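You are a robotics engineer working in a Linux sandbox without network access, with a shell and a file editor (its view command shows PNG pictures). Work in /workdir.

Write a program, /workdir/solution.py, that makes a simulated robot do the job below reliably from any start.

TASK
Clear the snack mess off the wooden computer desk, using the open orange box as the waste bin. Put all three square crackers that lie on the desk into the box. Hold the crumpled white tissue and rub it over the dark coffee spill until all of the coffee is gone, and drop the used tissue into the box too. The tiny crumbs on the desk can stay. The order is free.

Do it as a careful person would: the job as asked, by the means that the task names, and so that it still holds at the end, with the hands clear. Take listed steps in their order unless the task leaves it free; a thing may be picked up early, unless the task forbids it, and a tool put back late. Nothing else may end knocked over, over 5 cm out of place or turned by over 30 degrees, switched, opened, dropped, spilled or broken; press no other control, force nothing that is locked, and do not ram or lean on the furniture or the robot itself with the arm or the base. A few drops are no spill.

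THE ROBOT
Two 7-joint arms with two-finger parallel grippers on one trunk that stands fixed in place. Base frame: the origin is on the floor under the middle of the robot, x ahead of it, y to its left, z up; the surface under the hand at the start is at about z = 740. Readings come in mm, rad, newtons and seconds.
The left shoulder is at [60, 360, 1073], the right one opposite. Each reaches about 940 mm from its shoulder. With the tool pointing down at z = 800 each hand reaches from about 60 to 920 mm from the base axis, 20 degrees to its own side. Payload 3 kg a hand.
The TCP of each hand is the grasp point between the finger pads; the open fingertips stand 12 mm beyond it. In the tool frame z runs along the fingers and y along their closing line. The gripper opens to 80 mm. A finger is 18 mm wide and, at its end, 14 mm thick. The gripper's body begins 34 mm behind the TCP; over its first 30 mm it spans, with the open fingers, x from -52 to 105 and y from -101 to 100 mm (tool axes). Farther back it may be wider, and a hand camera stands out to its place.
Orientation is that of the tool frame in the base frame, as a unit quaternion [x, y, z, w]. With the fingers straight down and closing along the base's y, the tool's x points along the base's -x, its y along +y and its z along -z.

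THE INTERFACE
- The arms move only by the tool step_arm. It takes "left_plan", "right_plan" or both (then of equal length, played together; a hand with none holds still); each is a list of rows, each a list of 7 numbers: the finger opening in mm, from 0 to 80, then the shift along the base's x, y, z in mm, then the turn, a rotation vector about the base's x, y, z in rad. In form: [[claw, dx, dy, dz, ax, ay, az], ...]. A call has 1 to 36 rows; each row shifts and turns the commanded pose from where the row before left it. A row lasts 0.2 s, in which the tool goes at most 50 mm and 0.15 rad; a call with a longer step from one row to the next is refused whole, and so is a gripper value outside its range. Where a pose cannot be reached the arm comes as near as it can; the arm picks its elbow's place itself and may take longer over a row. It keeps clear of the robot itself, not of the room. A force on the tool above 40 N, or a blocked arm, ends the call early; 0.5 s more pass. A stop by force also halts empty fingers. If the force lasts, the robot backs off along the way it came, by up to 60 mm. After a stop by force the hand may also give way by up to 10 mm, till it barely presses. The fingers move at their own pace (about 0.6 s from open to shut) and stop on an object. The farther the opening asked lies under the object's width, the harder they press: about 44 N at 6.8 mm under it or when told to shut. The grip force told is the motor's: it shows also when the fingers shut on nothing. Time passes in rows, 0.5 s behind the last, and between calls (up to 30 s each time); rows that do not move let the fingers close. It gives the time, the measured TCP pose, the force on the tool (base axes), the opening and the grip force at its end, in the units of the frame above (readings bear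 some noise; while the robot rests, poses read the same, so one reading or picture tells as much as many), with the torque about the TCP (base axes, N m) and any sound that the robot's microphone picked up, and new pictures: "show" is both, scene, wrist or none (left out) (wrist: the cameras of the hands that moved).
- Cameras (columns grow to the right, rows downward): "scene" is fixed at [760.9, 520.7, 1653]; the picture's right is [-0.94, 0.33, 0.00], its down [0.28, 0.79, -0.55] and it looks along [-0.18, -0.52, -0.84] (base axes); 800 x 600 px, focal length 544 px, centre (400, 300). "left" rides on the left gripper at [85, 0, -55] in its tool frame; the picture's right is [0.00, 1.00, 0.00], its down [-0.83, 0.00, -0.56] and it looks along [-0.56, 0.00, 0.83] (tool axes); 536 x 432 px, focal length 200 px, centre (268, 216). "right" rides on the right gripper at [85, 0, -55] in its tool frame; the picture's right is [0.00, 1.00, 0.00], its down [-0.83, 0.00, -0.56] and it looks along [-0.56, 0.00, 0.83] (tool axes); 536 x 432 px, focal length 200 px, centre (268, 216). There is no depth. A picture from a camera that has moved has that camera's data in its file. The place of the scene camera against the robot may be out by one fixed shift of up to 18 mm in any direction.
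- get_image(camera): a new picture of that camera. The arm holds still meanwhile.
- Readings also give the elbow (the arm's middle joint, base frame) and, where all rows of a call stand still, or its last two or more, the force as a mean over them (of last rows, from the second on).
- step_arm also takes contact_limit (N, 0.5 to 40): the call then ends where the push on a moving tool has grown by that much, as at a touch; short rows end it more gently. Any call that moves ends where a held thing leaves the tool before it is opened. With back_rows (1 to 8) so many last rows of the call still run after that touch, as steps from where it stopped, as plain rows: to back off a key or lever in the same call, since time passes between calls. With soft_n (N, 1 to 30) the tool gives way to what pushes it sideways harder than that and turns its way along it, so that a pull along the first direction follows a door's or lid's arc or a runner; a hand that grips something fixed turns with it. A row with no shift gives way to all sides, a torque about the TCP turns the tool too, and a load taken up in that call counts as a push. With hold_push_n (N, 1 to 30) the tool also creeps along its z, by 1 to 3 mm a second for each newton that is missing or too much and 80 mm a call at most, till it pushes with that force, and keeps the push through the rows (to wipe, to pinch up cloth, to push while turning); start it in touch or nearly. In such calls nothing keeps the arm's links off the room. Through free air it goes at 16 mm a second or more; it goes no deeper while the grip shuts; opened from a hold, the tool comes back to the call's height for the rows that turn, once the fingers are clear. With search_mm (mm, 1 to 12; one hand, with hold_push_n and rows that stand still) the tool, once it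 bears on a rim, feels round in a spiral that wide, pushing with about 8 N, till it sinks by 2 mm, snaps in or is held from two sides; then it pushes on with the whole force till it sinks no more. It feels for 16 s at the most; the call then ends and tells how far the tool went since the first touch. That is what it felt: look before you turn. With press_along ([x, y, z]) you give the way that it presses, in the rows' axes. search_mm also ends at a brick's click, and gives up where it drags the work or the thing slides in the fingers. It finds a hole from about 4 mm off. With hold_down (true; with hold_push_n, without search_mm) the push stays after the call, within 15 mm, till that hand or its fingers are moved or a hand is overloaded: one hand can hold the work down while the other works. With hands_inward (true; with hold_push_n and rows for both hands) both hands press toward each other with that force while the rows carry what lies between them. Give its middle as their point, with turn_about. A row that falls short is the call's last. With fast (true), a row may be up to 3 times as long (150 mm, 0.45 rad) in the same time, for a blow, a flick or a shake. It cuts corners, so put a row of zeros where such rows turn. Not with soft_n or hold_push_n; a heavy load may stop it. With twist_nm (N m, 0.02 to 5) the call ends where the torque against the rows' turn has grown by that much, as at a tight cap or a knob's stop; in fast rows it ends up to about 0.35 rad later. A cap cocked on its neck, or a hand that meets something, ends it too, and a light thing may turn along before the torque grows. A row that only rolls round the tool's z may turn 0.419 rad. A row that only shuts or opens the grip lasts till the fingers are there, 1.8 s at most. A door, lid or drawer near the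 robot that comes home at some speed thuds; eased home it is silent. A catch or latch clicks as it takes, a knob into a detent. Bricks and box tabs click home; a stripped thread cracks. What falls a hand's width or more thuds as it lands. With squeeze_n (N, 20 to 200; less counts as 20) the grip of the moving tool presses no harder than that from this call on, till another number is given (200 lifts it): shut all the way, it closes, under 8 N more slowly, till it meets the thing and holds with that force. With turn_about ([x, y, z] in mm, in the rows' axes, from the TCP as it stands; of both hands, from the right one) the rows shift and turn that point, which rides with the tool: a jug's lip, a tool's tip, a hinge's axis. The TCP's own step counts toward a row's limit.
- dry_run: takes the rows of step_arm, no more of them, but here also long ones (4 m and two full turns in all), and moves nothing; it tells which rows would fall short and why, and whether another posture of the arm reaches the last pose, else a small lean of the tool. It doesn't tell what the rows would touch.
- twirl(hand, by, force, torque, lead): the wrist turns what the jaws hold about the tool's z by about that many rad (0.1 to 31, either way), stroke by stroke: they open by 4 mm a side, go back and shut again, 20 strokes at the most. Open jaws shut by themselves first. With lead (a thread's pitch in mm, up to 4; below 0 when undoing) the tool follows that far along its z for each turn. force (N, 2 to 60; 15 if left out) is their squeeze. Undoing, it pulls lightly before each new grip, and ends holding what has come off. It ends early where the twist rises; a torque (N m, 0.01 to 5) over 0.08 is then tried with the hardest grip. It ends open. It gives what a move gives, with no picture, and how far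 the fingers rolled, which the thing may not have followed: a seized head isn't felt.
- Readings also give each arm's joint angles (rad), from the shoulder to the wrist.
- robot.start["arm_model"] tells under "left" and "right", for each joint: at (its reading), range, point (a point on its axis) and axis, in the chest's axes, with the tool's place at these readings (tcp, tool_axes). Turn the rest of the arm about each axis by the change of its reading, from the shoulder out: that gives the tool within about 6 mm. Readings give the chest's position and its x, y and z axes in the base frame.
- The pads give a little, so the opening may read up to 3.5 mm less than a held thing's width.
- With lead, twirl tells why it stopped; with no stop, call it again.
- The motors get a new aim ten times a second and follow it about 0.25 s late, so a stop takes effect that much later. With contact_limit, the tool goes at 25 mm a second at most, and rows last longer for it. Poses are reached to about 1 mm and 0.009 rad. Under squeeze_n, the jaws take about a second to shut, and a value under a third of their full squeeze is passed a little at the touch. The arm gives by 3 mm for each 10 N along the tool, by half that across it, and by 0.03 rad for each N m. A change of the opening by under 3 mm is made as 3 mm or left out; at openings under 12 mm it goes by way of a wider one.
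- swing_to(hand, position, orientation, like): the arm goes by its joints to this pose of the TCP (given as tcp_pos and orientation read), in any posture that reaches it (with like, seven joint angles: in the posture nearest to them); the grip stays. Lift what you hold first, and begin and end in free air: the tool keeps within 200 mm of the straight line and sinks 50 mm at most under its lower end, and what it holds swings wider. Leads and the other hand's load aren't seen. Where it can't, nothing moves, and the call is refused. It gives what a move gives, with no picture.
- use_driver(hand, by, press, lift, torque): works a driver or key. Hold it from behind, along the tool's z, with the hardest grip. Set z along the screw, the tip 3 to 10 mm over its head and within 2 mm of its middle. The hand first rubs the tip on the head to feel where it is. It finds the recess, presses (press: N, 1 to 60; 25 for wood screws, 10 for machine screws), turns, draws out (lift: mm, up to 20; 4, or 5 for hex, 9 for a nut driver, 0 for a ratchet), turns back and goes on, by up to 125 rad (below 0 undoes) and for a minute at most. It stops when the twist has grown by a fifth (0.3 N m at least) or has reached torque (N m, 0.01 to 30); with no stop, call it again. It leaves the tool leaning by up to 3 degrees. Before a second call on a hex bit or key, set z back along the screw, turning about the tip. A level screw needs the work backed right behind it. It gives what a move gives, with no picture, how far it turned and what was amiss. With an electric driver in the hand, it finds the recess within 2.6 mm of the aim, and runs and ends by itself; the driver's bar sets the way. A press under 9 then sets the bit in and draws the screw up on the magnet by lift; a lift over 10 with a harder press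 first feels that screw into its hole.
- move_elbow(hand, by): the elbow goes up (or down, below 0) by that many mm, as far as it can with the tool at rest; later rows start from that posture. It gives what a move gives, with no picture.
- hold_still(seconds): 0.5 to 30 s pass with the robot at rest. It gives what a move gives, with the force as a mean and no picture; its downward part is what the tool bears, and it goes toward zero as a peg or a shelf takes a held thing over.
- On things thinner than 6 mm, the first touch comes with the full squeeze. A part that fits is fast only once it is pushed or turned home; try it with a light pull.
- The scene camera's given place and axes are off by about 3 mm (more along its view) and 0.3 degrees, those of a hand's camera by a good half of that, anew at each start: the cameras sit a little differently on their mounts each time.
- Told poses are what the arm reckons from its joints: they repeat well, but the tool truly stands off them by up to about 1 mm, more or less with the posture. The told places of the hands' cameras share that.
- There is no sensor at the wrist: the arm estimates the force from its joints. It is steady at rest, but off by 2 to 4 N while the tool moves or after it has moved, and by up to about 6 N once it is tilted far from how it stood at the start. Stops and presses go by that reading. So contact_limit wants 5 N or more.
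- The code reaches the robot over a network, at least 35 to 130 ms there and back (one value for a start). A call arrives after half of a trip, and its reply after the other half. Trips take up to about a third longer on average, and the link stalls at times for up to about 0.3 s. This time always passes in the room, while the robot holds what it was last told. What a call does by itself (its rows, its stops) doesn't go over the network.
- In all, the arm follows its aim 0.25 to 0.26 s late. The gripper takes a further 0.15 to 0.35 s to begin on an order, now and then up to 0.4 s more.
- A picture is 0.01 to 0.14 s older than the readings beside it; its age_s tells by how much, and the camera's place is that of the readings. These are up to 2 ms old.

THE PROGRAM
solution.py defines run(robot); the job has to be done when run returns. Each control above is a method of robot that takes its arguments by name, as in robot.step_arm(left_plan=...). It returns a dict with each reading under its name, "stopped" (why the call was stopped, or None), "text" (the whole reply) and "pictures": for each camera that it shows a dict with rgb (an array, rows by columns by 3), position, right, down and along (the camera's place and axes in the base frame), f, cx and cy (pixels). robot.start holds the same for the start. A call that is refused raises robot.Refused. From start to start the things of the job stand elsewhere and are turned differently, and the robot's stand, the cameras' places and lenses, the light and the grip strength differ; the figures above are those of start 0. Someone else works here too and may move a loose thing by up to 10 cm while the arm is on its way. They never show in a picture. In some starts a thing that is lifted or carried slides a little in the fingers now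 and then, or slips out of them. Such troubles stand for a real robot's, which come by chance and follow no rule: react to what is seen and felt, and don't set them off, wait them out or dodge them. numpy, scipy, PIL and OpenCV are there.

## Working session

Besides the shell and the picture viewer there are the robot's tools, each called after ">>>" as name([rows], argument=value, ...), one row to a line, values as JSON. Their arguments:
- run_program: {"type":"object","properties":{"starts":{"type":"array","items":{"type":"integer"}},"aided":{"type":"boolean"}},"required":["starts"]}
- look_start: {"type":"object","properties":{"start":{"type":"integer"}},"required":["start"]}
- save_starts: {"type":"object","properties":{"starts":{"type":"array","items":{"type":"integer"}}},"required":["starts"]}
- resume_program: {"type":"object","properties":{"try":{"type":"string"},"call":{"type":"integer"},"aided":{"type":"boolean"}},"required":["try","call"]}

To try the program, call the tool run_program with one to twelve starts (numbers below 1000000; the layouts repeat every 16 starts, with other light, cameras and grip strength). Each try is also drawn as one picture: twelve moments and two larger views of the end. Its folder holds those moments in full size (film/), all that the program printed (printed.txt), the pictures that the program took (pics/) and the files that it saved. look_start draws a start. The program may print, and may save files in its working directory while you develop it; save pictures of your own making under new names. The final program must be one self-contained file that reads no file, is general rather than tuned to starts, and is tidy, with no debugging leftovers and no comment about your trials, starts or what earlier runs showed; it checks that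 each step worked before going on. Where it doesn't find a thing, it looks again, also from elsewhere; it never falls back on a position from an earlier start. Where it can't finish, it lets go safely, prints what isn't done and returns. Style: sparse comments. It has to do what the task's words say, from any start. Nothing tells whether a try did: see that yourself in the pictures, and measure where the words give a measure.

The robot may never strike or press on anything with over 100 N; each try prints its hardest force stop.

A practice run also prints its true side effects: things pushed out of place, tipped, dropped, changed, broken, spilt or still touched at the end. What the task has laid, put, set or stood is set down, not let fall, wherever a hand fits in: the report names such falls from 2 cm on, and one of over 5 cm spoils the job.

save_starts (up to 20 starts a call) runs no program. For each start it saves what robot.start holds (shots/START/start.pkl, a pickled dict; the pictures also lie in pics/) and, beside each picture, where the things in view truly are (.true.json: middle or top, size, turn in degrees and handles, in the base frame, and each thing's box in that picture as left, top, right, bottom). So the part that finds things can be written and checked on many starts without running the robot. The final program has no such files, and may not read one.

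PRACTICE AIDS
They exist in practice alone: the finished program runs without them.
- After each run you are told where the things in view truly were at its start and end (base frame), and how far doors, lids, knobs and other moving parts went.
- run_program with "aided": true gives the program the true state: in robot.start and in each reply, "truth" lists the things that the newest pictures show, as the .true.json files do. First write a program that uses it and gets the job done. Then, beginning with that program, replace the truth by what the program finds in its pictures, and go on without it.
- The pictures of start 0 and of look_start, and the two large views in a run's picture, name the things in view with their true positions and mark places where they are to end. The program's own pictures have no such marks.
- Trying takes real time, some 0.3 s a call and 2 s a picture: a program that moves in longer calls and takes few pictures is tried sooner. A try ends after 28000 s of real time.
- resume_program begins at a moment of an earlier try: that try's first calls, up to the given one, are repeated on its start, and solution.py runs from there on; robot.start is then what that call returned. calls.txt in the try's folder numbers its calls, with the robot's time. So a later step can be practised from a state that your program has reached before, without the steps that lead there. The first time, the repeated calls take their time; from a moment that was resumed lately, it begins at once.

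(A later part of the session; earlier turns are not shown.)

>>> resume_program(try="044_start265", call=49)

```text
start 265: the program ran to its end; ended at 86 s after 6 calls; force stops 0; side effects: none; picture: runs/048_start265/film.png
truly, at the start (base frame, mm): cracker middle [648.0, 25.0, 744.0], turned 138.0 degrees; shoe box middle [755.0, -150.0, 798.0], turned 0.0 degrees; cracker middle [731.0, 19.0, 744.0], turned -175.0 degrees; cracker middle [825.0, 252.0, 744.0], turned -22.0 degrees; crumpled tissue middle [716.0, 382.0, 745.0], its own corners [[599.0, 351.0, 742.0], [775.0, 278.0, 741.0], [835.0, 414.0, 740.0], [656.0, 486.0, 747.0]], 98% lying open
truly, at the end (base frame, mm): cracker middle [649.0, 19.0, 744.0], turned 133.0 degrees; shoe box middle [755.0, -150.0, 798.0], turned 0.0 degrees; cracker middle [731.0, 19.0, 744.0], turned -175.0 degrees; cracker middle [673.0, 94.0, 744.0], turned -22.0 degrees; crumpled tissue middle [716.0, 382.0, 745.0], its own corners [[599.0, 351.0, 742.0], [775.0, 278.0, 741.0], [835.0, 414.0, 740.0], [656.0, 486.0, 747.0]], 98% lying open; monitor power key middle [1042.0, -33.0, 806.0], slid to -0.0 (shut 0.0, open 2.0); monitor middle [1059.0, 238.0, 943.0], turned -88.0 degrees; black vape middle [934.0, 422.0, 784.0], turned -10.0 degrees; tied charging lead middle [1086.0, 0.0, 751.0], turned 86.0 degrees
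truly, parts that move: monitor power key slides from 0 (shut) to 2 (open) mm: -0 at the start, -0 to -0 on the way, -0 at the end; white laptop lid turns from 0 (shut) to 110 (open) degrees: -0 at the start, -0 to -0 on the way, -0 at the end
at [672.3, 93.9, 782.0] 41.8 0.1 [-0.9, 1.1, -1.1] None
still [672.3, 93.9, 782.0] 41.8 0.1 [-0.9, 1.1, -1.0] None
still [672.3, 93.9, 782.0] 41.8 0.1 [-1.0, 1.1, -1.1] None
up [672.3, 93.7, 785.0] 41.8 0.0 [-0.4, 1.1, -2.1] None
up [672.0, 93.5, 794.5] 41.8 0.0 [0.4, 1.8, -3.0] None
up [673.0, 93.2, 829.3] 41.8 0.0 [0.7, 1.6, -4.8] None
up [672.6, 93.7, 864.9] 41.8 0.1 [0.1, 2.4, -4.3] None
```

>>> resume_program(try="044_start265", call=50)

```text
start 265: the program ran to its end; ended at 87 s after 6 calls; force stops 0; side effects: none; picture: runs/049_start265/film.png
truly, at the start (base frame, mm): cracker middle [648.0, 25.0, 744.0], turned 138.0 degrees; shoe box middle [755.0, -150.0, 798.0], turned 0.0 degrees; cracker middle [731.0, 19.0, 744.0], turned -175.0 degrees; cracker middle [825.0, 252.0, 744.0], turned -22.0 degrees; crumpled tissue middle [716.0, 382.0, 745.0], its own corners [[599.0, 351.0, 742.0], [775.0, 278.0, 741.0], [835.0, 414.0, 740.0], [656.0, 486.0, 747.0]], 98% lying open
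truly, at the end (base frame, mm): cracker middle [649.0, 19.0, 744.0], turned 133.0 degrees; shoe box middle [755.0, -150.0, 798.0], turned 0.0 degrees; cracker middle [731.0, 19.0, 744.0], turned -175.0 degrees; cracker middle [673.0, 94.0, 744.0], turned -22.0 degrees; crumpled tissue middle [716.0, 382.0, 745.0], its own corners [[599.0, 351.0, 742.0], [775.0, 278.0, 741.0], [835.0, 414.0, 740.0], [656.0, 486.0, 747.0]], 98% lying open; monitor middle [1059.0, 238.0, 943.0], turned -88.0 degrees; monitor power key middle [1042.0, -33.0, 806.0], slid to -0.0 (shut 0.0, open 2.0)
truly, parts that move: monitor power key slides from 0 (shut) to 2 (open) mm: -0 at the start, -0 to -0 on the way, -0 at the end
at [671.9, 93.3, 924.6] 41.8 0.0 [-2.3, 1.6, -2.4] None
still [672.0, 93.5, 924.6] 41.8 0.1 [-2.0, 1.4, -3.9] None
still [672.0, 93.4, 924.6] 41.8 0.0 [-1.9, 1.4, -3.8] None
up [671.9, 93.3, 926.9] 41.8 0.0 [-0.7, 1.0, -2.5] None
up [672.1, 93.3, 937.4] 41.8 0.0 [-0.4, 1.4, -3.5] None
up [672.8, 93.8, 973.0] 41.8 0.1 [-0.1, 0.0, -0.8] None
up [672.8, 93.5, 1006.6] 41.8 0.0 [-0.6, 1.3, -4.7] None
```

```bash
cd /workdir && cp dev/final_g.py solution.py
```

```text
(no output)
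```

```bash
cd /workdir && cmp solution.py dev/final_g.py && echo same && wc -l solution.py && ls runs | tail -5 && grep -n "open(\|imwrite\|np.save\|pickle\|truth" solution.py
```

```text
same
1203 solution.py
045_start271
046_start265
047_start265
048_start265
049_start265
```

```bash
cd /workdir && sed -n 1,420p solution.py
```

```text
"""Clear the desk: crackers into the box, wipe up the coffee, tissue into the box.

The right hand serves the box. The left hand wipes, and sets whatever the right
hand cannot reach down in the middle of the desk. Lengths are mm, angles rad.
"""
import functools
import itertools
from typing import NamedTuple

import cv2
import numpy as np
from scipy import ndimage, optimize
from scipy.spatial.transform import Rotation

DESK_Z = 740.0
FREE_DEPTH = 440.0  # from the desk's front edge to just before the monitor
WORK_AREA = (480.0, 1060.0, -480.0, 640.0)
CRACKERS = 3
CRACKER_SIZE = np.array([44.0, 44.0, 8.0])
HOLE_PITCH = 11.5
BOX_SIZE = np.array([311.0, 191.0, 116.0])
BOX_WALL = 3.0
RIM_Z = DESK_Z + BOX_SIZE[2]
TRAVEL_Z, LOOK_Z = RIM_Z + 40.0, RIM_Z + 135.0
FINGERTIP = 12.0
FINGER_HALF_WIDTH = 9.0
GRASP_OPENING, PINCH_OPENING = 66.0, 60.0
GENTLE_OPENING = CRACKER_SIZE[0] - 2.5  # about 10 N; crackers are brittle
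LEAST_RUBS = 3  # a thin film can hide in the camera's grain
HAND_OFF_CENTRE = 27.0  # the camera makes the hand wider on one side
WRIST_REACH, WRIST_BACK, WRIST_OFFSET = 719.0, 207.0, 88.0
STILL = (0.0,) * 6
DOWN = [0, 0, -1]


class Trouble(Exception):
    """A step did not work; the hand must be freed and the desk looked at anew."""


def unit(angle):
    return np.array([np.cos(angle), np.sin(angle)])


def bearing(vector):
    return float(np.arctan2(vector[1], vector[0]))


def wrap(angle, period=2 * np.pi):
    return (angle + period / 2) % period - period / 2


def apart(a, b):
    return float(np.hypot(a[0] - b[0], a[1] - b[1]))


def about_z(angle):
    c, s = np.cos(angle), np.sin(angle)
    return np.array([[c, -s, 0.0], [s, c, 0.0], [0.0, 0.0, 1.0]])


def leaning(lean):
    return Rotation.from_rotvec([lean[1], -lean[0], 0.0]).as_matrix()


class Pose(NamedTuple):
    """Fingers down, turned by yaw, then leant by |lean| so that they point along lean."""
    pos: np.ndarray
    yaw: float = 0.0
    lean: np.ndarray = np.zeros(2)

    @property
    def axes(self):
        return leaning(self.lean) @ about_z(self.yaw) @ np.diag([-1.0, 1.0, -1.0])

    def at_height(self, z):
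        return self._replace(pos=np.array([self.pos[0], self.pos[1], z]))

    def over(self, xy):
        return self._replace(pos=np.array([xy[0], xy[1], self.pos[2]]))


class Block:
    """A cuboid."""

    def __init__(self, centre, size, axes=np.eye(3)):
        self.centre = np.array(centre, float)
        self.half = np.array(size, float) / 2
        self.axes = axes

    @classmethod
    def standing(cls, x, y, yaw, size, base=DESK_Z):
        return cls([x, y, base + size[2] / 2], size, about_z(yaw))

    @classmethod
    def spanning(cls, *spans):
        return cls(np.mean(spans, axis=1), np.ptp(spans, axis=1))

    @property
    def yaw(self):
        return bearing(self.axes[:, 0])

    def placed(self, pos, axes):
        return Block(pos + axes @ self.centre, 2 * self.half, axes @ self.axes)

    def local(self, points):
        return (points - self.centre) @ self.axes

    def distance(self, points):
        return np.linalg.norm(np.maximum(np.abs(self.local(points)) - self.half, 0), axis=-1)

    def hides(self, eye, points, margin):
        start = self.local(eye)
        step = self.local(points) - start + 1e-9
        a, b = (-self.half - margin - start) / step, (self.half + margin - start) / step
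        enter, leave = np.minimum(a, b).max(axis=-1), np.maximum(a, b).min(axis=-1)
        return (enter < leave) & (enter < 1) & (leave > 0)

    def outline(self, spacing=12.0):
        """Points round its two z faces."""
        x, y = (np.linspace(-h, h, int(2 * h / spacing) + 2) for h in self.half[:2])
        ring = [(a, b) for a in x for b in y[[0, -1]]] + [(a, b) for a in x[[0, -1]] for b in y[1:-1]]
        points = np.array([(a, b, z) for a, b in ring for z in (-self.half[2], self.half[2])])
        return points @ self.axes.T + self.centre


HAND_BODY = [Block.spanning((-23, 23), (-103, 103), (-105, -34)),
             Block.spanning((-53, -28), (-17, 17), (-80, -44)),
             Block.spanning((72, 95), (-13, 13), (-95, -49)),
             Block.spanning((95, 107), (-13, 13), (-80, -55)),
             Block.spanning((-32, 32), (-92, 92), (-145, -105)),
             Block.spanning((-45, 45), (-45, 45), (-160, -105))]
HAND_POINTS = np.vstack([block.outline() for block in HAND_BODY])


def finger_blocks(opening):
    gap = opening / 2
    return [Block.spanning((-10, 10), side * np.array(y), z) for side in (1, -1)
            for y, z in (((gap, gap + 15), (-10, FINGERTIP)), ((gap + 3, gap + 28), (-34, -10)))]


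@functools.lru_cache
def finger_points(opening):
    return np.vstack([block.outline() for block in finger_blocks(opening)])


def touch_height(tilt):
    """TCP height at which the fingertips meet the desk."""
    return DESK_Z + FINGERTIP * np.cos(tilt) + FINGER_HALF_WIDTH * abs(np.sin(tilt))


class Grid:
    """A level plane sampled in square cells; rows run along x, columns along y."""

    def __init__(self, area, z, cell):
        self.origin, self.cell = np.array([area[0], area[2]], float), cell
        x = area[0] + cell * np.arange(round((area[1] - area[0]) / cell))
        y = area[2] + cell * np.arange(round((area[3] - area[2]) / cell))
        self.points = np.stack(np.meshgrid(x, y, [z], indexing="ij"), axis=-1)[:, :, 0]

    @classmethod
    def around(cls, centre, radius, z, cell):
        return cls((centre[0] - radius, centre[0] + radius,
                    centre[1] - radius, centre[1] + radius), z, cell)

    def read(self, field, points):
        index = (np.asarray(points)[..., :2] - self.origin) / self.cell
        values = ndimage.map_coordinates(field, index.reshape(-1, 2).T, order=1, mode="nearest")
        return values.reshape(index.shape[:-1])

    def kernel(self, radius, yaw):
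        """Coordinates of a filter's cells along and across the direction yaw."""
        n = int(radius / self.cell)
        x, y = np.mgrid[-n:n + 1, -n:n + 1] * self.cell
        return x * np.cos(yaw) + y * np.sin(yaw), y * np.cos(yaw) - x * np.sin(yaw)

    def blobs(self, mask, thinnest):
        """Connected parts of a mask, largest first."""
        size = int(thinnest / self.cell) | 1
        disc = cv2.getStructuringElement(cv2.MORPH_ELLIPSE, (size, size))
        labels, count = ndimage.label(cv2.morphologyEx(mask.astype(np.uint8), cv2.MORPH_OPEN, disc))
        return sorted((labels == i + 1 for i in range(count)), key=np.sum, reverse=True)

    def area(self, mask):
        return float(mask.sum() * self.cell ** 2)

    def blur(self, field, width):
        return cv2.GaussianBlur(field.astype(np.float32), (0, 0), width / self.cell)

    def shifted(self, field, by):
        matrix = np.float32([[1, 0, -by[1] / self.cell], [0, 1, -by[0] / self.cell]])
        return cv2.warpAffine(field, matrix, field.shape[::-1], borderMode=cv2.BORDER_REPLICATE)

    def peaks(self, score, threshold, spacing):
        """Points where a score peaks above a threshold, highest first."""
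        while score.max() > threshold:
            spot = self.points[np.unravel_index(score.argmax(), score.shape)]
            score = score * (np.linalg.norm(self.points - spot, axis=-1) > spacing)
            yield spot

    def creases(self, light):
        """Local strength of edges in their weakest direction; wood grain runs only one way."""
        gx, gy = np.gradient(self.blur(light - self.blur(light, 6), 1.5), self.cell)
        xx, yy, xy = (self.blur(product, 9) for product in (gx * gx, gy * gy, gx * gy))
        return np.sqrt(np.maximum((xx + yy) / 2 - np.hypot((xx - yy) / 2, xy), 0))


def correlate(field, kernel):
    return cv2.filter2D(field.astype(np.float32), -1, kernel.astype(np.float32),
                        borderType=cv2.BORDER_CONSTANT)


def side_points(pose, halves, offset):
    """Points along the four sides of a rectangle; halves holds each side's distance."""
    sides = []
    for i in range(4):
        normal, along = unit(pose[2] + i * np.pi / 2), unit(pose[2] + (i + 1) * np.pi / 2)
        run = np.linspace(-0.85, 0.85, 40)[:, None] * halves[(i + 1) % 4] * along
        sides.append(pose[:2] + (halves[i] + offset) * normal + run)
    return np.array(sides)


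def best_fit(score, pose, first_steps):
    simplex = np.vstack([pose, pose + np.diag(first_steps)])
    return optimize.minimize(lambda p: -score(p), pose, method="Nelder-Mead",
                             options=dict(initial_simplex=simplex, xatol=0.05, fatol=1e-3)).x


class View:
    """A picture as log colour ratios (red/green, green/blue, brightness) relative to the wood."""

    def __init__(self, picture, own_parts=()):
        self.focal = float(picture["f"])
        self.middle = np.array([picture["cx"], picture["cy"]], np.float32) - 0.5
        self.eye = np.array(picture["position"], np.float32)
        self.axes = np.array([picture[key] for key in ("right", "down", "along")], np.float32).T
        smooth = cv2.GaussianBlur(picture["rgb"].astype(np.float32), (0, 0), 0.7)
        red, green, blue = cv2.split(np.log(smooth + 3))
        self.colour = cv2.merge([red - green, green - blue, green])
        clear = np.ones(red.shape, np.uint8)
        for block in own_parts:
            pixels, depth = self.project(block.outline())
            cv2.fillConvexPoly(clear, cv2.convexHull(pixels[depth > 15].astype(np.int32)), 0)
        self.clear = cv2.erode(clear, np.ones((7, 7)), borderValue=0)
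        red, yellow, light, seen = self.sample(Grid(WORK_AREA, DESK_Z, 8).points, np.inf)
        wood = seen & (red > 0.1) & (red < 0.45) & (yellow > 0.38) & (yellow < 0.72) & (light > 3.8)
        if wood.sum() < 50:
            raise Trouble("the desk is not in view")
        self.colour -= np.float32([np.median(channel[wood]) for channel in (red, yellow, light)])

    def project(self, points):
        local = (points.astype(np.float32) - self.eye) @ self.axes
        depth = np.maximum(local[..., 2], 1e-3)
        return (self.middle + self.focal * local[..., :2] / depth[..., None]).clip(-2000, 3000), depth

    def sample(self, points, coarsest=4.0, box=None):
        """The colour ratios at a 2D array of points, and where pixels under coarsest mm show them."""
        pixels, depth = self.project(points)
        pixel_size = np.sqrt(depth ** 3 / np.maximum(self.eye[2] - points[..., 2], 1e-3)) / self.focal
        seen = cv2.remap(self.clear, pixels, None, cv2.INTER_NEAREST) > 0
        seen &= (depth > 1) & (pixel_size < coarsest)
        if box is not None:
            seen[seen] = ~box.hides(self.eye, points[seen], 4.0)
        values = cv2.remap(self.colour, pixels, None, cv2.INTER_LINEAR)
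        return values[..., 0], values[..., 1], values[..., 2], seen

    def shows(self, block, box):
        return bool(self.sample(block.outline()[None], 3.0, box)[3].all())


class Desk:
    """The desk top as the hull of the wood in wide views, and the dark things that stand on it."""

    def __init__(self, views, box):
        self.grid = Grid(WORK_AREA, DESK_Z, 4)
        wood, dark = np.zeros((2, *self.grid.points.shape[:2]), bool)
        for view in views:
            red, yellow, light, seen = view.sample(self.grid.points, 6.0, box)
            wood |= seen & (np.abs(red) < 0.15) & (yellow > -0.1) & (yellow < 0.3) & (light > -1.0)
            dark |= seen & (((light < -0.7) & (red + yellow < -0.3)) | ((light < -1.5) & (yellow < 0.3)))
        parts = self.grid.blobs(wood, 24)
        if not parts:
            raise Trouble("the desk top was not found")
        hull = cv2.convexHull(np.argwhere(parts[0])[:, ::-1].astype(np.int32))
        top = cv2.fillConvexPoly(np.zeros(wood.shape, np.uint8), hull, 1) > 0
        self.inset = ndimage.distance_transform_edt(top) * self.grid.cell
        self.front = self.grid.points[top][:, 0].min()
        dark &= (self.inset > 8) & (self.grid.points[..., 0] > self.front + 40)
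        dark = ndimage.binary_opening(dark, np.ones((2, 2)))
        self.room = ndimage.distance_transform_edt(~dark) * self.grid.cell if dark.any() else dark + 1e3

    def margin(self, points):
        return self.grid.read(self.inset, points)

    def clutter_distance(self, points):
        return self.grid.read(self.room, points)


def guess_box(view):
    """Where the rim's outline best matches what is orange."""
    area = (*WORK_AREA[:2], WORK_AREA[2] - 60, 240)
    red, _, light, seen = view.sample(Grid(area, RIM_Z, 2).points, 5.0)
    orange = np.clip(red / 0.3, 0, 1) * (seen & (light > -1.8))
    orange, grid = cv2.dilate(orange, np.ones((3, 3)))[::3, ::3], Grid(area, RIM_Z, 6)
    best, pose = -np.inf, None
    for yaw in np.radians(np.arange(0, 180, 3)):
        along, across = grid.kernel(192, yaw)
        outside = np.maximum(np.abs(along) - BOX_SIZE[0] / 2, np.abs(across) - BOX_SIZE[1] / 2)
        rim, inside = np.abs(outside + 1) < 4, np.abs(outside + 16) < 4
        match = correlate(orange, rim / rim.sum() - inside / inside.sum())
        cell = np.unravel_index(match.argmax(), match.shape)
        if match[cell] > best:
            best, pose = match[cell], np.array([*grid.points[cell][:2], yaw])
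    return pose


def fit_rim(view, guess):
    """The rim's best pose near a guess, and how well each of its sides shows there."""
    grid = Grid.around(guess, 210, RIM_Z, 1.5)
    red, _, light, seen = view.sample(grid.points, 5.0)
    field = np.where(seen, np.minimum(red, 0.6) + 0.25 * light, np.nan)
    halves = np.tile(BOX_SIZE[:2] - BOX_WALL, 2) / 2

    # A fit is x, y, yaw and a scale that takes up the error in the camera's height.
    def showing(fit, shifts=0.0):
        rim, inside = (grid.read(field, side_points(fit, fit[3] * halves, offset) + shifts) for offset in (0.0, -5.5))
        return np.nan_to_num(np.tanh((rim - inside) / 0.1))

    def score(fit, shifts=0.0):
        return showing(fit, shifts).mean(axis=(-2, -1)) - 50 * (fit[3] - 1) ** 2

    shifts = np.array(list(itertools.product(np.arange(-14, 15, 2.0), repeat=2)))
    best, fit = -np.inf, None
    for yaw, scale in itertools.product(guess[2] + np.radians(np.arange(-4, 5)), (0.98, 1.0, 1.02)):
        scores = score(np.array([*guess[:2], yaw, scale]), shifts[:, None, None])
        if scores.max() > best:
            best, fit = scores.max(), np.array([*(guess[:2] + shifts[scores.argmax()]), yaw, scale])
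    fit = best_fit(score, fit, (1.0, 1.0, 0.008, 0.008))
    return fit[:3], showing(fit).mean(axis=1)


def find_box(view, last):
    """The box, if a long and a short side of its rim show, else None; last is where it stood before."""
    fits = [fit_rim(view, guess) for guess in (guess_box(view), np.array([*last.centre[:2], last.yaw]))]
    pose, sides = max(fits, key=lambda fit: fit[1].sum())
    shows = min(sides[::2].max(), sides[1::2].max()) > 0.5 and sides.sum() > 1.7
    return Block.standing(*pose, BOX_SIZE) if shows else None


def box_floor(view, box, margin):
    """A grid on the box's floor, its brightness, and its cells that are this far from the walls."""
    grid = Grid.around(box.centre, 180, DESK_Z + 12, 1.5)
    red, _, light, seen = view.sample(grid.points)
    inside = (np.abs(box.local(grid.points)[..., :2]) < box.half[:2] - margin).all(axis=-1)
    return grid, light + red, seen & inside


def find_binned(view, box):
    """Places of the crackers in the box, from their sharp outlines on its plain floor."""
    grid, light, inside = box_floor(view, box, BOX_WALL)
    edges = np.clip(light - grid.blur(light, 5), -0.08, 0.08) * inside
    half, score = CRACKER_SIZE[0] / 2, 0.0
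    for yaw in np.radians(np.arange(0, 90, 7.5)):
        a, b = grid.kernel(40, yaw)
        sides = []
        for n, t in ((a, b), (-a, b), (b, a), (-b, a)):
            inner, outer = ((np.abs(n - half - d) < 2) & (np.abs(t) < half - 2) for d in (-2.5, 2.5))
            sides.append(correlate(edges, inner / inner.sum() - outer / outer.sum()))
        score = np.maximum(score, np.sort(sides, axis=0)[:3].mean(axis=0))
    return list(grid.peaks(score * inside, 0.07, 30))


def crumpled_area(view, box):
    """How much of the box's floor is covered by creases."""
    grid, light, inside = box_floor(view, box, 15)
    return grid.area(inside & (grid.creases(light) > 0.012))


def crackers_by_holes(view, box):
    """Crackers near the camera, from the three rows of holes in their tops."""
    ahead = view.eye + view.axes[:, 2] * 0.6 * (view.eye[2] - DESK_Z)
    grid = Grid.around(ahead, 180, DESK_Z + CRACKER_SIZE[2], 1.0)
    _, _, light, seen = view.sample(grid.points, 1.8, box)
    light = grid.blur(light, 0.6)
    around = [grid.shifted(light, 2.8 * unit(a)) + grid.shifted(light, -2.8 * unit(a))
              for a in np.arange(8) * np.pi / 8]
    dots = np.clip(np.min(around, axis=0) / 2 - light, -0.02, 0.12) * seen
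    wide = cv2.dilate(dots, np.ones((2, 2)))
    layout = HOLE_PITCH * np.array(list(itertools.product((-1, 0, 1), repeat=2)))

    def holes(pose):
        return pose[:2] + layout @ about_z(pose[2])[:2, :2].T

    def faintest(values):
        return np.sort(values, axis=0)[:3].mean(axis=0)

    yaws, found = np.radians(np.arange(0, 90, 6)), []
    scores = [faintest([grid.shifted(wide, by) for by in holes(np.array([0, 0, yaw]))]) for yaw in yaws]
    for spot in grid.peaks(np.max(scores, axis=0), 0.018, 35):
        yaw = yaws[np.argmax([grid.read(score, spot) for score in scores])]
        pose = best_fit(lambda p: grid.read(dots, holes(p)).mean(), np.array([*spot[:2], yaw]), (0.7, 0.7, 0.04))
        if faintest(grid.read(dots, holes(pose))) > 0.018:
            found.append(Block.standing(*pose, CRACKER_SIZE))
    return found


def square_scores(grid, field, usable):
    """How much a cracker-sized square at each cell stands out from all its four sides."""
    half, usable = CRACKER_SIZE[0] / 2, usable.astype(np.float32)

    def mean(kernel):
        cover = correlate(usable, kernel / kernel.sum())
        return correlate(field * usable, kernel / kernel.sum()) / np.maximum(cover, 0.2), cover

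    scores = []
    for yaw in np.radians(np.arange(0, 90, 15)):
        a, b = grid.kernel(42, yaw)
        quarters = [mean((np.abs(a - i * half / 2) < half / 2 - 1) & (np.abs(b - j * half / 2) < half / 2 - 1))
                    for i in (1, -1) for j in (1, -1)]
        inside, cover = np.array(quarters).swapaxes(0, 1)
        strips = np.sort([mean((np.abs(n - half - 8) < 4) & (np.abs(t) < half - 2))[0]
```

>>> run_program(starts=[272,273,274,275,276,277,278,279,280,281,282,283], aided=false)

```text
start 272: the program ran to its end; ended at 392 s after 183 calls; force stops 0; side effects: none; picture: runs/050_start272/film.png
truly, at the start (base frame, mm): cracker middle [724.0, 36.0, 744.0], turned 141.0 degrees; shoe box middle [744.0, -210.0, 798.0], turned 5.0 degrees; cracker middle [810.0, 91.0, 744.0], turned -141.0 degrees; cracker middle [861.0, 253.0, 744.0], turned 98.0 degrees; crumpled tissue middle [716.0, 382.0, 745.0], its own corners [[599.0, 351.0, 742.0], [775.0, 278.0, 741.0], [835.0, 414.0, 740.0], [656.0, 486.0, 747.0]], 98% lying open
truly, at the end (base frame, mm): shoe box middle [744.0, -210.0, 798.0], turned 5.0 degrees; cracker middle [706.0, -189.0, 748.0], turned -85.0 degrees; cracker middle [777.0, -183.0, 748.0], turned -174.0 degrees; crumpled tissue middle [712.0, -244.0, 763.0], its own corners [[641.0, -260.0, 756.0], [715.0, -305.0, 760.0], [769.0, -237.0, 750.0], [750.0, -214.0, 813.0]], 31% lying open; white laptop lid middle [745.0, -440.0, 754.0], turned to -0.0 degrees (shut 0.0, open 110.0); white laptop middle [750.0, -440.0, 745.0], turned 180.0 degrees
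truly, parts that move: white laptop lid turns from 0 (shut) to 110 (open) degrees: -0 at the start, -0 to -0 on the way, -0 at the end; monitor power key slides from 0 (shut) to 2 (open) mm: -0 at the start, -0 to -0 on the way, -0 at the end; black laptop lid turns from 0 (shut) to 110 (open) degrees: 94 at the start, 94 to 94 on the way, 94 at the end; black laptop power key slides from 0 (shut) to 2 (open) mm: -0 at the start, -0 to -0 on the way, -0 at the end

start 273: the program ran to its end; ended at 425 s after 199 calls; force stops 0; side effects: none; picture: runs/050_start273/film.png
truly, at the start (base frame, mm): cracker middle [690.0, -15.0, 744.0], turned -113.0 degrees; shoe box middle [782.0, -165.0, 798.0], turned 1.0 degrees; cracker middle [825.0, 25.0, 744.0], turned -47.0 degrees; cracker middle [888.0, 119.0, 744.0], turned 80.0 degrees; crumpled tissue middle [766.0, 332.0, 745.0], its own corners [[649.0, 301.0, 742.0], [825.0, 228.0, 741.0], [885.0, 364.0, 740.0], [706.0, 436.0, 747.0]], 98% lying open
truly, at the end (base frame, mm): cracker middle [749.0, -194.0, 748.0], turned 90.0 degrees; shoe box middle [782.0, -165.0, 798.0], turned 1.0 degrees; cracker middle [819.0, -190.0, 748.0], turned 0.0 degrees; crumpled tissue middle [748.0, -138.0, 764.0], its own corners [[683.0, -185.0, 747.0], [793.0, -169.0, 779.0], [786.0, -73.0, 809.0], [713.0, -125.0, 796.0]], 28% lying open; white laptop lid middle [795.0, -490.0, 754.0], turned to -0.0 degrees (shut 0.0, open 110.0); white laptop middle [800.0, -490.0, 745.0], turned 180.0 degrees
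truly, parts that move: white laptop lid turns from 0 (shut) to 110 (open) degrees: -0 at the start, -0 to -0 on the way, -0 at the end; monitor power key slides from 0 (shut) to 2 (open) mm: -0 at the start, -0 to -0 on the way, -0 at the end; black laptop power key slides from 0 (shut) to 2 (open) mm: -0 at the start, -0 to -0 on the way, -0 at the end; black laptop lid turns from 0 (shut) to 110 (open) degrees: 94 at the start, 94 to 94 on the way, 94 at the end

start 274: the program ran to its end; ended at 367 s after 162 calls; force stops 0; side effects: none; picture: runs/050_start274/film.png
truly, at the start (base frame, mm): cracker middle [664.0, -44.0, 744.0], turned 141.0 degrees; shoe box middle [818.0, -298.0, 798.0], turned 173.0 degrees; cracker middle [837.0, 140.0, 744.0], turned -7.0 degrees; cracker middle [664.0, 159.0, 744.0], turned -175.0 degrees; crumpled tissue middle [716.0, 282.0, 745.0], its own corners [[599.0, 251.0, 742.0], [775.0, 178.0, 741.0], [835.0, 314.0, 740.0], [656.0, 386.0, 747.0]], 98% lying open
truly, at the end (base frame, mm): cracker middle [781.0, -319.0, 748.0], turned 82.0 degrees; shoe box middle [818.0, -298.0, 798.0], turned 173.0 degrees; cracker middle [787.0, -270.0, 757.0], turned 83.0 degrees; cracker middle [786.0, -273.0, 748.0], turned -97.0 degrees; crumpled tissue middle [775.0, -326.0, 763.0], its own corners [[714.0, -251.0, 753.0], [718.0, -378.0, 773.0], [856.0, -367.0, 744.0], [810.0, -328.0, 774.0]], 39% lying open; white laptop lid middle [745.0, -540.0, 754.0], turned to -0.0 degrees (shut 0.0, open 110.0); white laptop middle [750.0, -540.0, 745.0], turned 180.0 degrees
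truly, parts that move: white laptop lid turns from 0 (shut) to 110 (open) degrees: -0 at the start, -0 to -0 on the way, -0 at the end; monitor power key slides from 0 (shut) to 2 (open) mm: -0 at the start, -0 to -0 on the way, -0 at the end; black laptop lid turns from 0 (shut) to 110 (open) degrees: 94 at the start, 94 to 94 on the way, 94 at the end; black laptop power key slides from 0 (shut) to 2 (open) mm: -0 at the start, -0 to -0 on the way, -0 at the end

start 275: the program ran to its end; ended at 428 s after 189 calls; force stops 0; side effects: none; picture: runs/050_start275/film.png
truly, at the start (base frame, mm): cracker middle [623.0, -31.0, 744.0], turned -56.0 degrees; shoe box middle [814.0, -212.0, 798.0], turned 87.0 degrees; cracker middle [793.0, 28.0, 744.0], turned 131.0 degrees; cracker middle [858.0, 122.0, 744.0], turned -86.0 degrees; crumpled tissue middle [716.0, 332.0, 745.0], its own corners [[599.0, 301.0, 742.0], [775.0, 228.0, 741.0], [835.0, 364.0, 740.0], [656.0, 436.0, 747.0]], 98% lying open
truly, at the end (base frame, mm): cracker middle [790.0, -249.0, 748.0], turned 88.0 degrees; shoe box middle [814.0, -212.0, 798.0], turned 87.0 degrees; cracker middle [789.0, -250.0, 757.0], turned -2.0 degrees; cracker middle [796.0, -178.0, 748.0], turned 87.0 degrees; crumpled tissue middle [790.0, -255.0, 767.0], its own corners [[768.0, -332.0, 747.0], [874.0, -270.0, 766.0], [769.0, -195.0, 753.0], [724.0, -237.0, 807.0]], 41% lying open; white laptop lid middle [745.0, -490.0, 754.0], turned to -0.0 degrees (shut 0.0, open 110.0); white laptop middle [750.0, -490.0, 745.0], turned 180.0 degrees
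truly, parts that move: monitor power key slides from 0 (shut) to 2 (open) mm: -0 at the start, -0 to -0 on the way, -0 at the end; white laptop lid turns from 0 (shut) to 110 (open) degrees: -0 at the start, -0 to -0 on the way, -0 at the end; black laptop power key slides from 0 (shut) to 2 (open) mm: -0 at the start, -0 to -0 on the way, -0 at the end; black laptop lid turns from 0 (shut) to 110 (open) degrees: 94 at the start, 94 to 94 on the way, 94 at the end

start 276: the program ran to its end; ended at 326 s after 146 calls; force stops 0; side effects: none; picture: runs/050_start276/film.png
truly, at the start (base frame, mm): cracker middle [633.0, -83.0, 744.0], turned 119.0 degrees; shoe box middle [755.0, -250.0, 798.0], turned 0.0 degrees; cracker middle [643.0, 1.0, 744.0], turned 131.0 degrees; cracker middle [733.0, -61.0, 744.0], turned 69.0 degrees; crumpled tissue middle [716.0, 282.0, 745.0], its own corners [[599.0, 251.0, 742.0], [775.0, 178.0, 741.0], [835.0, 314.0, 740.0], [656.0, 386.0, 747.0]], 98% lying open
truly, at the end (base frame, mm): cracker middle [718.0, -276.0, 748.0], turned 90.0 degrees; shoe box middle [755.0, -250.0, 798.0], turned 0.0 degrees; cracker middle [792.0, -225.0, 748.0], turned 91.0 degrees; crumpled tissue middle [729.0, -226.0, 764.0], its own corners [[644.0, -233.0, 768.0], [761.0, -305.0, 747.0], [797.0, -188.0, 764.0], [748.0, -183.0, 801.0]], 41% lying open; white laptop lid middle [745.0, -540.0, 754.0], turned to -0.0 degrees (shut 0.0, open 110.0); white laptop middle [750.0, -540.0, 745.0], turned 180.0 degrees
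truly, parts that move: monitor power key slides from 0 (shut) to 2 (open) mm: -0 at the start, -0 to -0 on the way, -0 at the end; white laptop lid turns from 0 (shut) to 110 (open) degrees: -0 at the start, -0 to -0 on the way, -0 at the end; black laptop lid turns from 0 (shut) to 110 (open) degrees: 94 at the start, 94 to 94 on the way, 94 at the end; black laptop power key slides from 0 (shut) to 2 (open) mm: -0 at the start, -0 to -0 on the way, -0 at the end

start 277: the program ran to its end; ended at 362 s after 162 calls; force stops 0; side effects: none; picture: runs/050_start277/film.png
truly, at the start (base frame, mm): cracker middle [722.0, 87.0, 744.0], turned -164.0 degrees; shoe box middle [755.0, -150.0, 798.0], turned 0.0 degrees; cracker middle [635.0, 115.0, 744.0], turned -46.0 degrees; cracker middle [783.0, 16.0, 744.0], turned -156.0 degrees; crumpled tissue middle [716.0, 382.0, 745.0], its own corners [[599.0, 351.0, 742.0], [775.0, 278.0, 741.0], [835.0, 414.0, 740.0], [656.0, 486.0, 747.0]], 98% lying open
truly, at the end (base frame, mm): cracker middle [790.0, -127.0, 748.0], turned -90.0 degrees; shoe box middle [755.0, -150.0, 798.0], turned 0.0 degrees; cracker middle [717.0, -124.0, 748.0], turned 0.0 degrees; cracker middle [718.0, -124.0, 757.0], turned 0.0 degrees; crumpled tissue middle [712.0, -129.0, 772.0], its own corners [[780.0, -105.0, 779.0], [747.0, -75.0, 767.0], [645.0, -133.0, 744.0], [680.0, -199.0, 810.0]], 37% lying open; white laptop lid middle [745.0, -440.0, 754.0], turned to -0.0 degrees (shut 0.0, open 110.0); white laptop middle [750.0, -440.0, 745.0], turned 180.0 degrees
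truly, parts that move: white laptop lid turns from 0 (shut) to 110 (open) degrees: -0 at the start, -0 to -0 on the way, -0 at the end; monitor power key slides from 0 (shut) to 2 (open) mm: -0 at the start, -0 to -0 on the way, -0 at the end; black laptop lid turns from 0 (shut) to 110 (open) degrees: 94 at the start, 94 to 94 on the way, 94 at the end; black laptop power key slides from 0 (shut) to 2 (open) mm: -0 at the start, -0 to -0 on the way, -0 at the end

start 278: the program ran to its end; ended at 438 s after 211 calls; force stops 0; side effects: none; picture: runs/050_start278/film.png
truly, at the start (base frame, mm): cracker middle [870.0, 186.0, 744.0], turned 77.0 degrees; shoe box middle [755.0, -150.0, 798.0], turned 0.0 degrees; cracker middle [765.0, 29.0, 744.0], turned -73.0 degrees; cracker middle [627.0, 138.0, 744.0], turned 128.0 degrees; crumpled tissue middle [716.0, 382.0, 745.0], its own corners [[599.0, 351.0, 742.0], [775.0, 278.0, 741.0], [835.0, 414.0, 740.0], [656.0, 486.0, 747.0]], 98% lying open
truly, at the end (base frame, mm): cracker middle [788.0, -127.0, 748.0], turned 180.0 degrees; shoe box middle [755.0, -150.0, 798.0], turned 0.0 degrees; cracker middle [716.0, -125.0, 757.0], turned -90.0 degrees; cracker middle [716.0, -125.0, 748.0], turned 180.0 degrees; crumpled tissue middle [717.0, -125.0, 775.0], its own corners [[784.0, -103.0, 767.0], [721.0, -84.0, 812.0], [672.0, -125.0, 748.0], [695.0, -171.0, 832.0]], 28% lying open; white laptop lid middle [745.0, -440.0, 754.0], turned to -0.0 degrees (shut 0.0, open 110.0); white laptop middle [750.0, -440.0, 745.0], turned 180.0 degrees
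truly, parts that move: monitor power key slides from 0 (shut) to 2 (open) mm: -0 at the start, -0 to -0 on the way, -0 at the end; white laptop lid turns from 0 (shut) to 110 (open) degrees: -0 at the start, -0 to -0 on the way, -0 at the end; black laptop power key slides from 0 (shut) to 2 (open) mm: -0 at the start, -0 to -0 on the way, -0 at the end; black laptop lid turns from 0 (shut) to 110 (open) degrees: 94 at the start, 94 to 94 on the way, 94 at the end
Trying again: the cracker is not where it was.

start 279: the program ran to its end; ended at 452 s after 192 calls; force stops 0; side effects: none; picture: runs/050_start279/film.png
truly, at the start (base frame, mm): cracker middle [660.0, 16.0, 744.0], turned 4.0 degrees; shoe box middle [736.0, -196.0, 798.0], turned -4.0 degrees; cracker middle [738.0, 18.0, 744.0], turned 64.0 degrees; cracker middle [837.0, 206.0, 744.0], turned -126.0 degrees; crumpled tissue middle [716.0, 332.0, 745.0], its own corners [[599.0, 301.0, 742.0], [775.0, 228.0, 741.0], [835.0, 364.0, 740.0], [656.0, 436.0, 747.0]], 98% lying open
truly, at the end (base frame, mm): cracker middle [699.0, -162.0, 748.0], turned -4.0 degrees; shoe box middle [736.0, -196.0, 798.0], turned -4.0 degrees; cracker middle [771.0, -174.0, 748.0], turned 179.0 degrees; cracker middle [772.0, -171.0, 757.0], turned -4.0 degrees; crumpled tissue middle [774.0, -164.0, 771.0], its own corners [[836.0, -199.0, 767.0], [812.0, -109.0, 785.0], [707.0, -174.0, 777.0], [756.0, -170.0, 798.0]], 31% lying open; white laptop lid middle [745.0, -490.0, 754.0], turned to -0.0 degrees (shut 0.0, open 110.0); white laptop middle [750.0, -490.0, 745.0], turned 180.0 degrees
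truly, parts that move: monitor power key slides from 0 (shut) to 2 (open) mm: -0 at the start, -0 to -0 on the way, -0 at the end; white laptop lid turns from 0 (shut) to 110 (open) degrees: -0 at the start, -0 to -0 on the way, -0 at the end; black laptop lid turns from 0 (shut) to 110 (open) degrees: 94 at the start, 94 to 94 on the way, 94 at the end; black laptop power key slides from 0 (shut) to 2 (open) mm: -0 at the start, -0 to -0 on the way, -0 at the end

start 280: the program ran to its end; ended at 390 s after 186 calls; force stops 0; side effects: none; picture: runs/050_start280/film.png
truly, at the start (base frame, mm): cracker middle [660.0, 131.0, 744.0], turned 93.0 degrees; shoe box middle [755.0, -150.0, 798.0], turned 0.0 degrees; cracker middle [785.0, 49.0, 744.0], turned -104.0 degrees; cracker middle [870.0, 187.0, 744.0], turned 104.0 degrees; crumpled tissue middle [716.0, 382.0, 745.0], its own corners [[599.0, 351.0, 742.0], [775.0, 278.0, 741.0], [835.0, 414.0, 740.0], [656.0, 486.0, 747.0]], 98% lying open
truly, at the end (base frame, mm): shoe box middle [755.0, -150.0, 798.0], turned 0.0 degrees; cracker middle [719.0, -129.0, 757.0], turned -90.0 degrees; cracker middle [791.0, -125.0, 748.0], turned 180.0 degrees; crumpled tissue middle [719.0, -120.0, 768.0], its own corners [[808.0, -126.0, 772.0], [716.0, -58.0, 783.0], [664.0, -160.0, 768.0], [715.0, -173.0, 813.0]], 39% lying open; white laptop lid middle [745.0, -440.0, 754.0], turned to -0.0 degrees (shut 0.0, open 110.0); white laptop middle [750.0, -440.0, 745.0], turned 180.0 degrees
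truly, parts that move: white laptop lid turns from 0 (shut) to 110 (open) degrees: -0 at the start, -0 to -0 on the way, -0 at the end; monitor power key slides from 0 (shut) to 2 (open) mm: -0 at the start, -0 to -0 on the way, -0 at the end; black laptop power key slides from 0 (shut) to 2 (open) mm: -0 at the start, -0 to -0 on the way, -0 at the end; black laptop lid turns from 0 (shut) to 110 (open) degrees: 94 at the start, 94 to 94 on the way, 94 at the end

start 281: the program ran to its end; ended at 362 s after 167 calls; force stops 0; side effects: none; picture: runs/050_start281/film.png
truly, at the start (base frame, mm): cracker middle [648.0, 25.0, 744.0], turned 138.0 degrees; shoe box middle [755.0, -150.0, 798.0], turned 0.0 degrees; cracker middle [731.0, 19.0, 744.0], turned -175.0 degrees; cracker middle [825.0, 252.0, 744.0], turned -22.0 degrees; crumpled tissue middle [716.0, 382.0, 745.0], its own corners [[599.0, 351.0, 742.0], [775.0, 278.0, 741.0], [835.0, 414.0, 740.0], [656.0, 486.0, 747.0]], 98% lying open
truly, at the end (base frame, mm): shoe box middle [808.0, -225.0, 798.0], turned -1.0 degrees; cracker middle [773.0, -199.0, 757.0], turned 90.0 degrees; crumpled tissue middle [783.0, -254.0, 764.0], its own corners [[716.0, -235.0, 757.0], [756.0, -310.0, 788.0], [827.0, -239.0, 744.0], [813.0, -242.0, 805.0]], 28% lying open; white laptop lid middle [745.0, -440.0, 754.0], turned to -0.0 degrees (shut 0.0, open 110.0); white laptop middle [750.0, -440.0, 745.0], turned 180.0 degrees
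truly, parts that move: monitor power key slides from 0 (shut) to 2 (open) mm: -0 at the start, -0 to -0 on the way, -0 at the end; white laptop lid turns from 0 (shut) to 110 (open) degrees: -0 at the start, -0 to -0 on the way, -0 at the end; black laptop power key slides from 0 (shut) to 2 (open) mm: -0 at the start, -0 to -0 on the way, -0 at the end; black laptop lid turns from 0 (shut) to 110 (open) degrees: 94 at the start, 94 to 94 on the way, 94 at the end

start 282: the program ran to its end; ended at 392 s after 179 calls; force stops 0; side effects: none; picture: runs/050_start282/film.png
truly, at the start (base frame, mm): cracker middle [860.0, 38.0, 744.0], turned 109.0 degrees; shoe box middle [755.0, -200.0, 798.0], turned 0.0 degrees; cracker middle [622.0, 31.0, 744.0], turned -171.0 degrees; cracker middle [874.0, 169.0, 744.0], turned -98.0 degrees; crumpled tissue middle [716.0, 332.0, 745.0], its own corners [[599.0, 301.0, 742.0], [775.0, 228.0, 741.0], [835.0, 364.0, 740.0], [656.0, 436.0, 747.0]], 98% lying open
truly, at the end (base frame, mm): cracker middle [792.0, -173.0, 748.0], turned -180.0 degrees; shoe box middle [755.0, -200.0, 798.0], turned 0.0 degrees; crumpled tissue middle [731.0, -230.0, 766.0], its own corners [[658.0, -170.0, 760.0], [722.0, -287.0, 745.0], [800.0, -269.0, 748.0], [779.0, -213.0, 787.0]], 35% lying open; white laptop lid middle [745.0, -490.0, 754.0], turned to -0.0 degrees (shut 0.0, open 110.0); white laptop middle [750.0, -490.0, 745.0], turned 180.0 degrees
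truly, parts that move: monitor power key slides from 0 (shut) to 2 (open) mm: -0 at the start, -0 to -0 on the way, -0 at the end; white laptop lid turns from 0 (shut) to 110 (open) degrees: -0 at the start, -0 to -0 on the way, -0 at the end; black laptop power key slides from 0 (shut) to 2 (open) mm: -0 at the start, -0 to -0 on the way, -0 at the end; black laptop lid turns from 0 (shut) to 110 (open) degrees: 94 at the start, 94 to 94 on the way, 94 at the end

start 283: the program ran to its end; ended at 436 s after 201 calls; force stops 0; side effects: none; picture: runs/050_start283/film.png
truly, at the start (base frame, mm): cracker middle [616.0, 64.0, 744.0], turned 111.0 degrees; shoe box middle [740.0, -216.0, 798.0], turned 13.0 degrees; cracker middle [851.0, 32.0, 744.0], turned -66.0 degrees; cracker middle [861.0, 308.0, 744.0], turned -19.0 degrees; crumpled tissue middle [716.0, 332.0, 745.0], its own corners [[599.0, 301.0, 742.0], [775.0, 228.0, 741.0], [835.0, 364.0, 740.0], [656.0, 436.0, 747.0]], 98% lying open
truly, at the end (base frame, mm): cracker middle [700.0, -201.0, 748.0], turned -167.0 degrees; shoe box middle [740.0, -216.0, 798.0], turned 13.0 degrees; cracker middle [782.0, -234.0, 748.0], turned -77.0 degrees; crumpled tissue middle [713.0, -251.0, 763.0], its own corners [[627.0, -226.0, 761.0], [691.0, -319.0, 745.0], [785.0, -248.0, 753.0], [725.0, -260.0, 793.0]], 33% lying open; white laptop lid middle [745.0, -490.0, 754.0], turned to -0.0 degrees (shut 0.0, open 110.0); white laptop middle [750.0, -490.0, 745.0], turned 180.0 degrees
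truly, parts that move: white laptop lid turns from 0 (shut) to 110 (open) degrees: -0 at the start, -0 to -0 on the way, -0 at the end; monitor power key slides from 0 (shut) to 2 (open) mm: -0 at the start, -0 to -0 on the way, -0 at the end; black laptop lid turns from 0 (shut) to 110 (open) degrees: 94 at the start, 94 to 94 on the way, 94 at the end; black laptop power key slides from 0 (shut) to 2 (open) mm: -0 at the start, -0 to -0 on the way, -0 at the end
Trying again: the left hand lost what it held.
```

```bash
cd /workdir && cmp solution.py dev/final_g.py && echo same && cat dev/ends2.py && echo ---- && cat dev/spills.py && ls runs | grep 050_ && for r in $(ls runs | grep 050_); do echo "== $r"; cat runs/$r/printed.txt | head -20; done
```

```text
same
# logger-free runs: box before the tissue, box at the end, spill before, spill after
exec(open('/workdir/dev/rep.py').read())
rows=[]
for run in sys.argv[1:]:
    k=int(run.split('start')[1])%16;b=[t for t in truth(k) if 'box' in t['name']][0]
    box=Block.standing(*b['centre'][:2],np.radians(b['yaw']),BOX_SIZE)
    R=[(f,mkview(f,66)) for f in sorted(glob.glob(f'/workdir/runs/{run}/pics/*_right.png'))[1:]]
    w=sorted(glob.glob(f'/workdir/runs/{run}/pics/*_left.png'))[1]
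    desk=Desk([mkview(w)]+[mkview(f'/workdir/runs/{run}/pics/000_{c}.png') for c in('left','right')],box)
    c=find_coffee(mkview(w),desk,box).mean(0)
    sp=[i for i,(f,v) in enumerate(R) if abs(v.tilt-11.46)<1 and abs(v.tcp[2]-TRAVEL_Z)<6]
    over=[i for i,(f,v) in enumerate(R) if i>sp[-1] and apart(v.tcp,box.centre)<110 and v.tcp[2]>970]
    row=[]
    for i in (over[0],over[-1]):
        f,v=R[i];g=Grid.around(box.centre,170,750,340/220);px,_=v.project(g.points)
        row.append(cv2.convertScaleAbs(cv2.remap(cv2.imread(f),px,None,cv2.INTER_LINEAR),alpha=1.6))
    g=Grid.around(c,110,740,1)
    for i in (sp[1],sp[-1]):
        f,v=R[i];px,_=v.project(g.points)
        row.append(cv2.convertScaleAbs(cv2.remap(cv2.imread(f),px,None,cv2.INTER_LINEAR),alpha=1.2))
    cv2.putText(row[0],run.split('start')[1],(4,20),0,0.7,(0,0,255),2)
    rows.append(np.hstack(row));print(run,'passes',len(sp)-2)
while len(rows)%2: rows.append(rows[0]*0)
cv2.imwrite('/tmp/a.png',np.vstack([np.hstack(rows[i:i+2]) for i in range(0,len(rows),2)]))
----
# spill pictures after each pass, with the gain raised against the last one
exec(open('/workdir/dev/rep.py').read())
rows=[]
for run in sys.argv[1:]:
    k=int(run.split('start')[1])%16;b=[t for t in truth(k) if 'box' in t['name']][0]
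    box=Block.standing(*b['centre'][:2],np.radians(b['yaw']),BOX_SIZE)
    R=[(f,mkview(f,66)) for f in sorted(glob.glob(f'/workdir/runs/{run}/pics/*_right.png'))[1:]]
    w=sorted(glob.glob(f'/workdir/runs/{run}/pics/*_left.png'))[1]
    desk=Desk([mkview(w)]+[mkview(f'/workdir/runs/{run}/pics/000_{c}.png') for c in('left','right')],box)
    c=find_coffee(mkview(w),desk,box).mean(0)
    sp=[(f,v) for f,v in R if abs(v.tilt-11.46)<1 and abs(v.tcp[2]-TRAVEL_Z)<6][1:]
    g=Grid.around(c,110,740,1);row=[]
    for f,v in sp[:5]:
        px,_=v.project(g.points);row.append(cv2.convertScaleAbs(cv2.remap(cv2.imread(f),px,None,cv2.INTER_LINEAR),alpha=1.2))
    while len(row)<5: row.append(row[0]*0)
    y0=sp[0][1].sample(g.points)[1]
    for f,v in (sp[1],sp[-1]):
        d=g.blur(v.sample(g.points)[1]-y0,1.5);row.append(grey(d-np.median(d),1500))
    cv2.putText(row[0],run.split('start')[1],(4,20),0,0.7,(0,0,255),2);rows.append(np.hstack(row))
cv2.imwrite('/tmp/s.png',np.vstack(rows))
050_start272
050_start273
050_start274
050_start275
050_start276
050_start277
050_start278
050_start279
050_start280
050_start281
050_start282
050_start283
== 050_start272
== 050_start273
== 050_start274
== 050_start275
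== 050_start276
== 050_start277
== 050_start278
Trying again: the cracker is not where it was.
== 050_start279
== 050_start280
== 050_start281
== 050_start282
== 050_start283
Trying again: the left hand lost what it held.
```

```bash
cd /workdir && python3 dev/ends2.py $(ls runs | grep 050_ | head -6) && cp /tmp/a.png /tmp/a1.png && python3 dev/ends2.py $(ls runs | grep 050_ | tail -6) && cp /tmp/a.png /tmp/a2.png && python3 -c "
from PIL import Image
print(Image.open('/tmp/a1.png').size, Image.open('/tmp/a2.png').size)"
```

```text
050_start272 passes 3
050_start273 passes 3
050_start274 passes 3
050_start275 passes 3
050_start276 passes 3
050_start277 passes 3
050_start278 passes 3
050_start279 passes 5
050_start280 passes 3
050_start281 passes 3
050_start282 passes 3
050_start283 passes 3
(1760, 660) (1760, 660)
```

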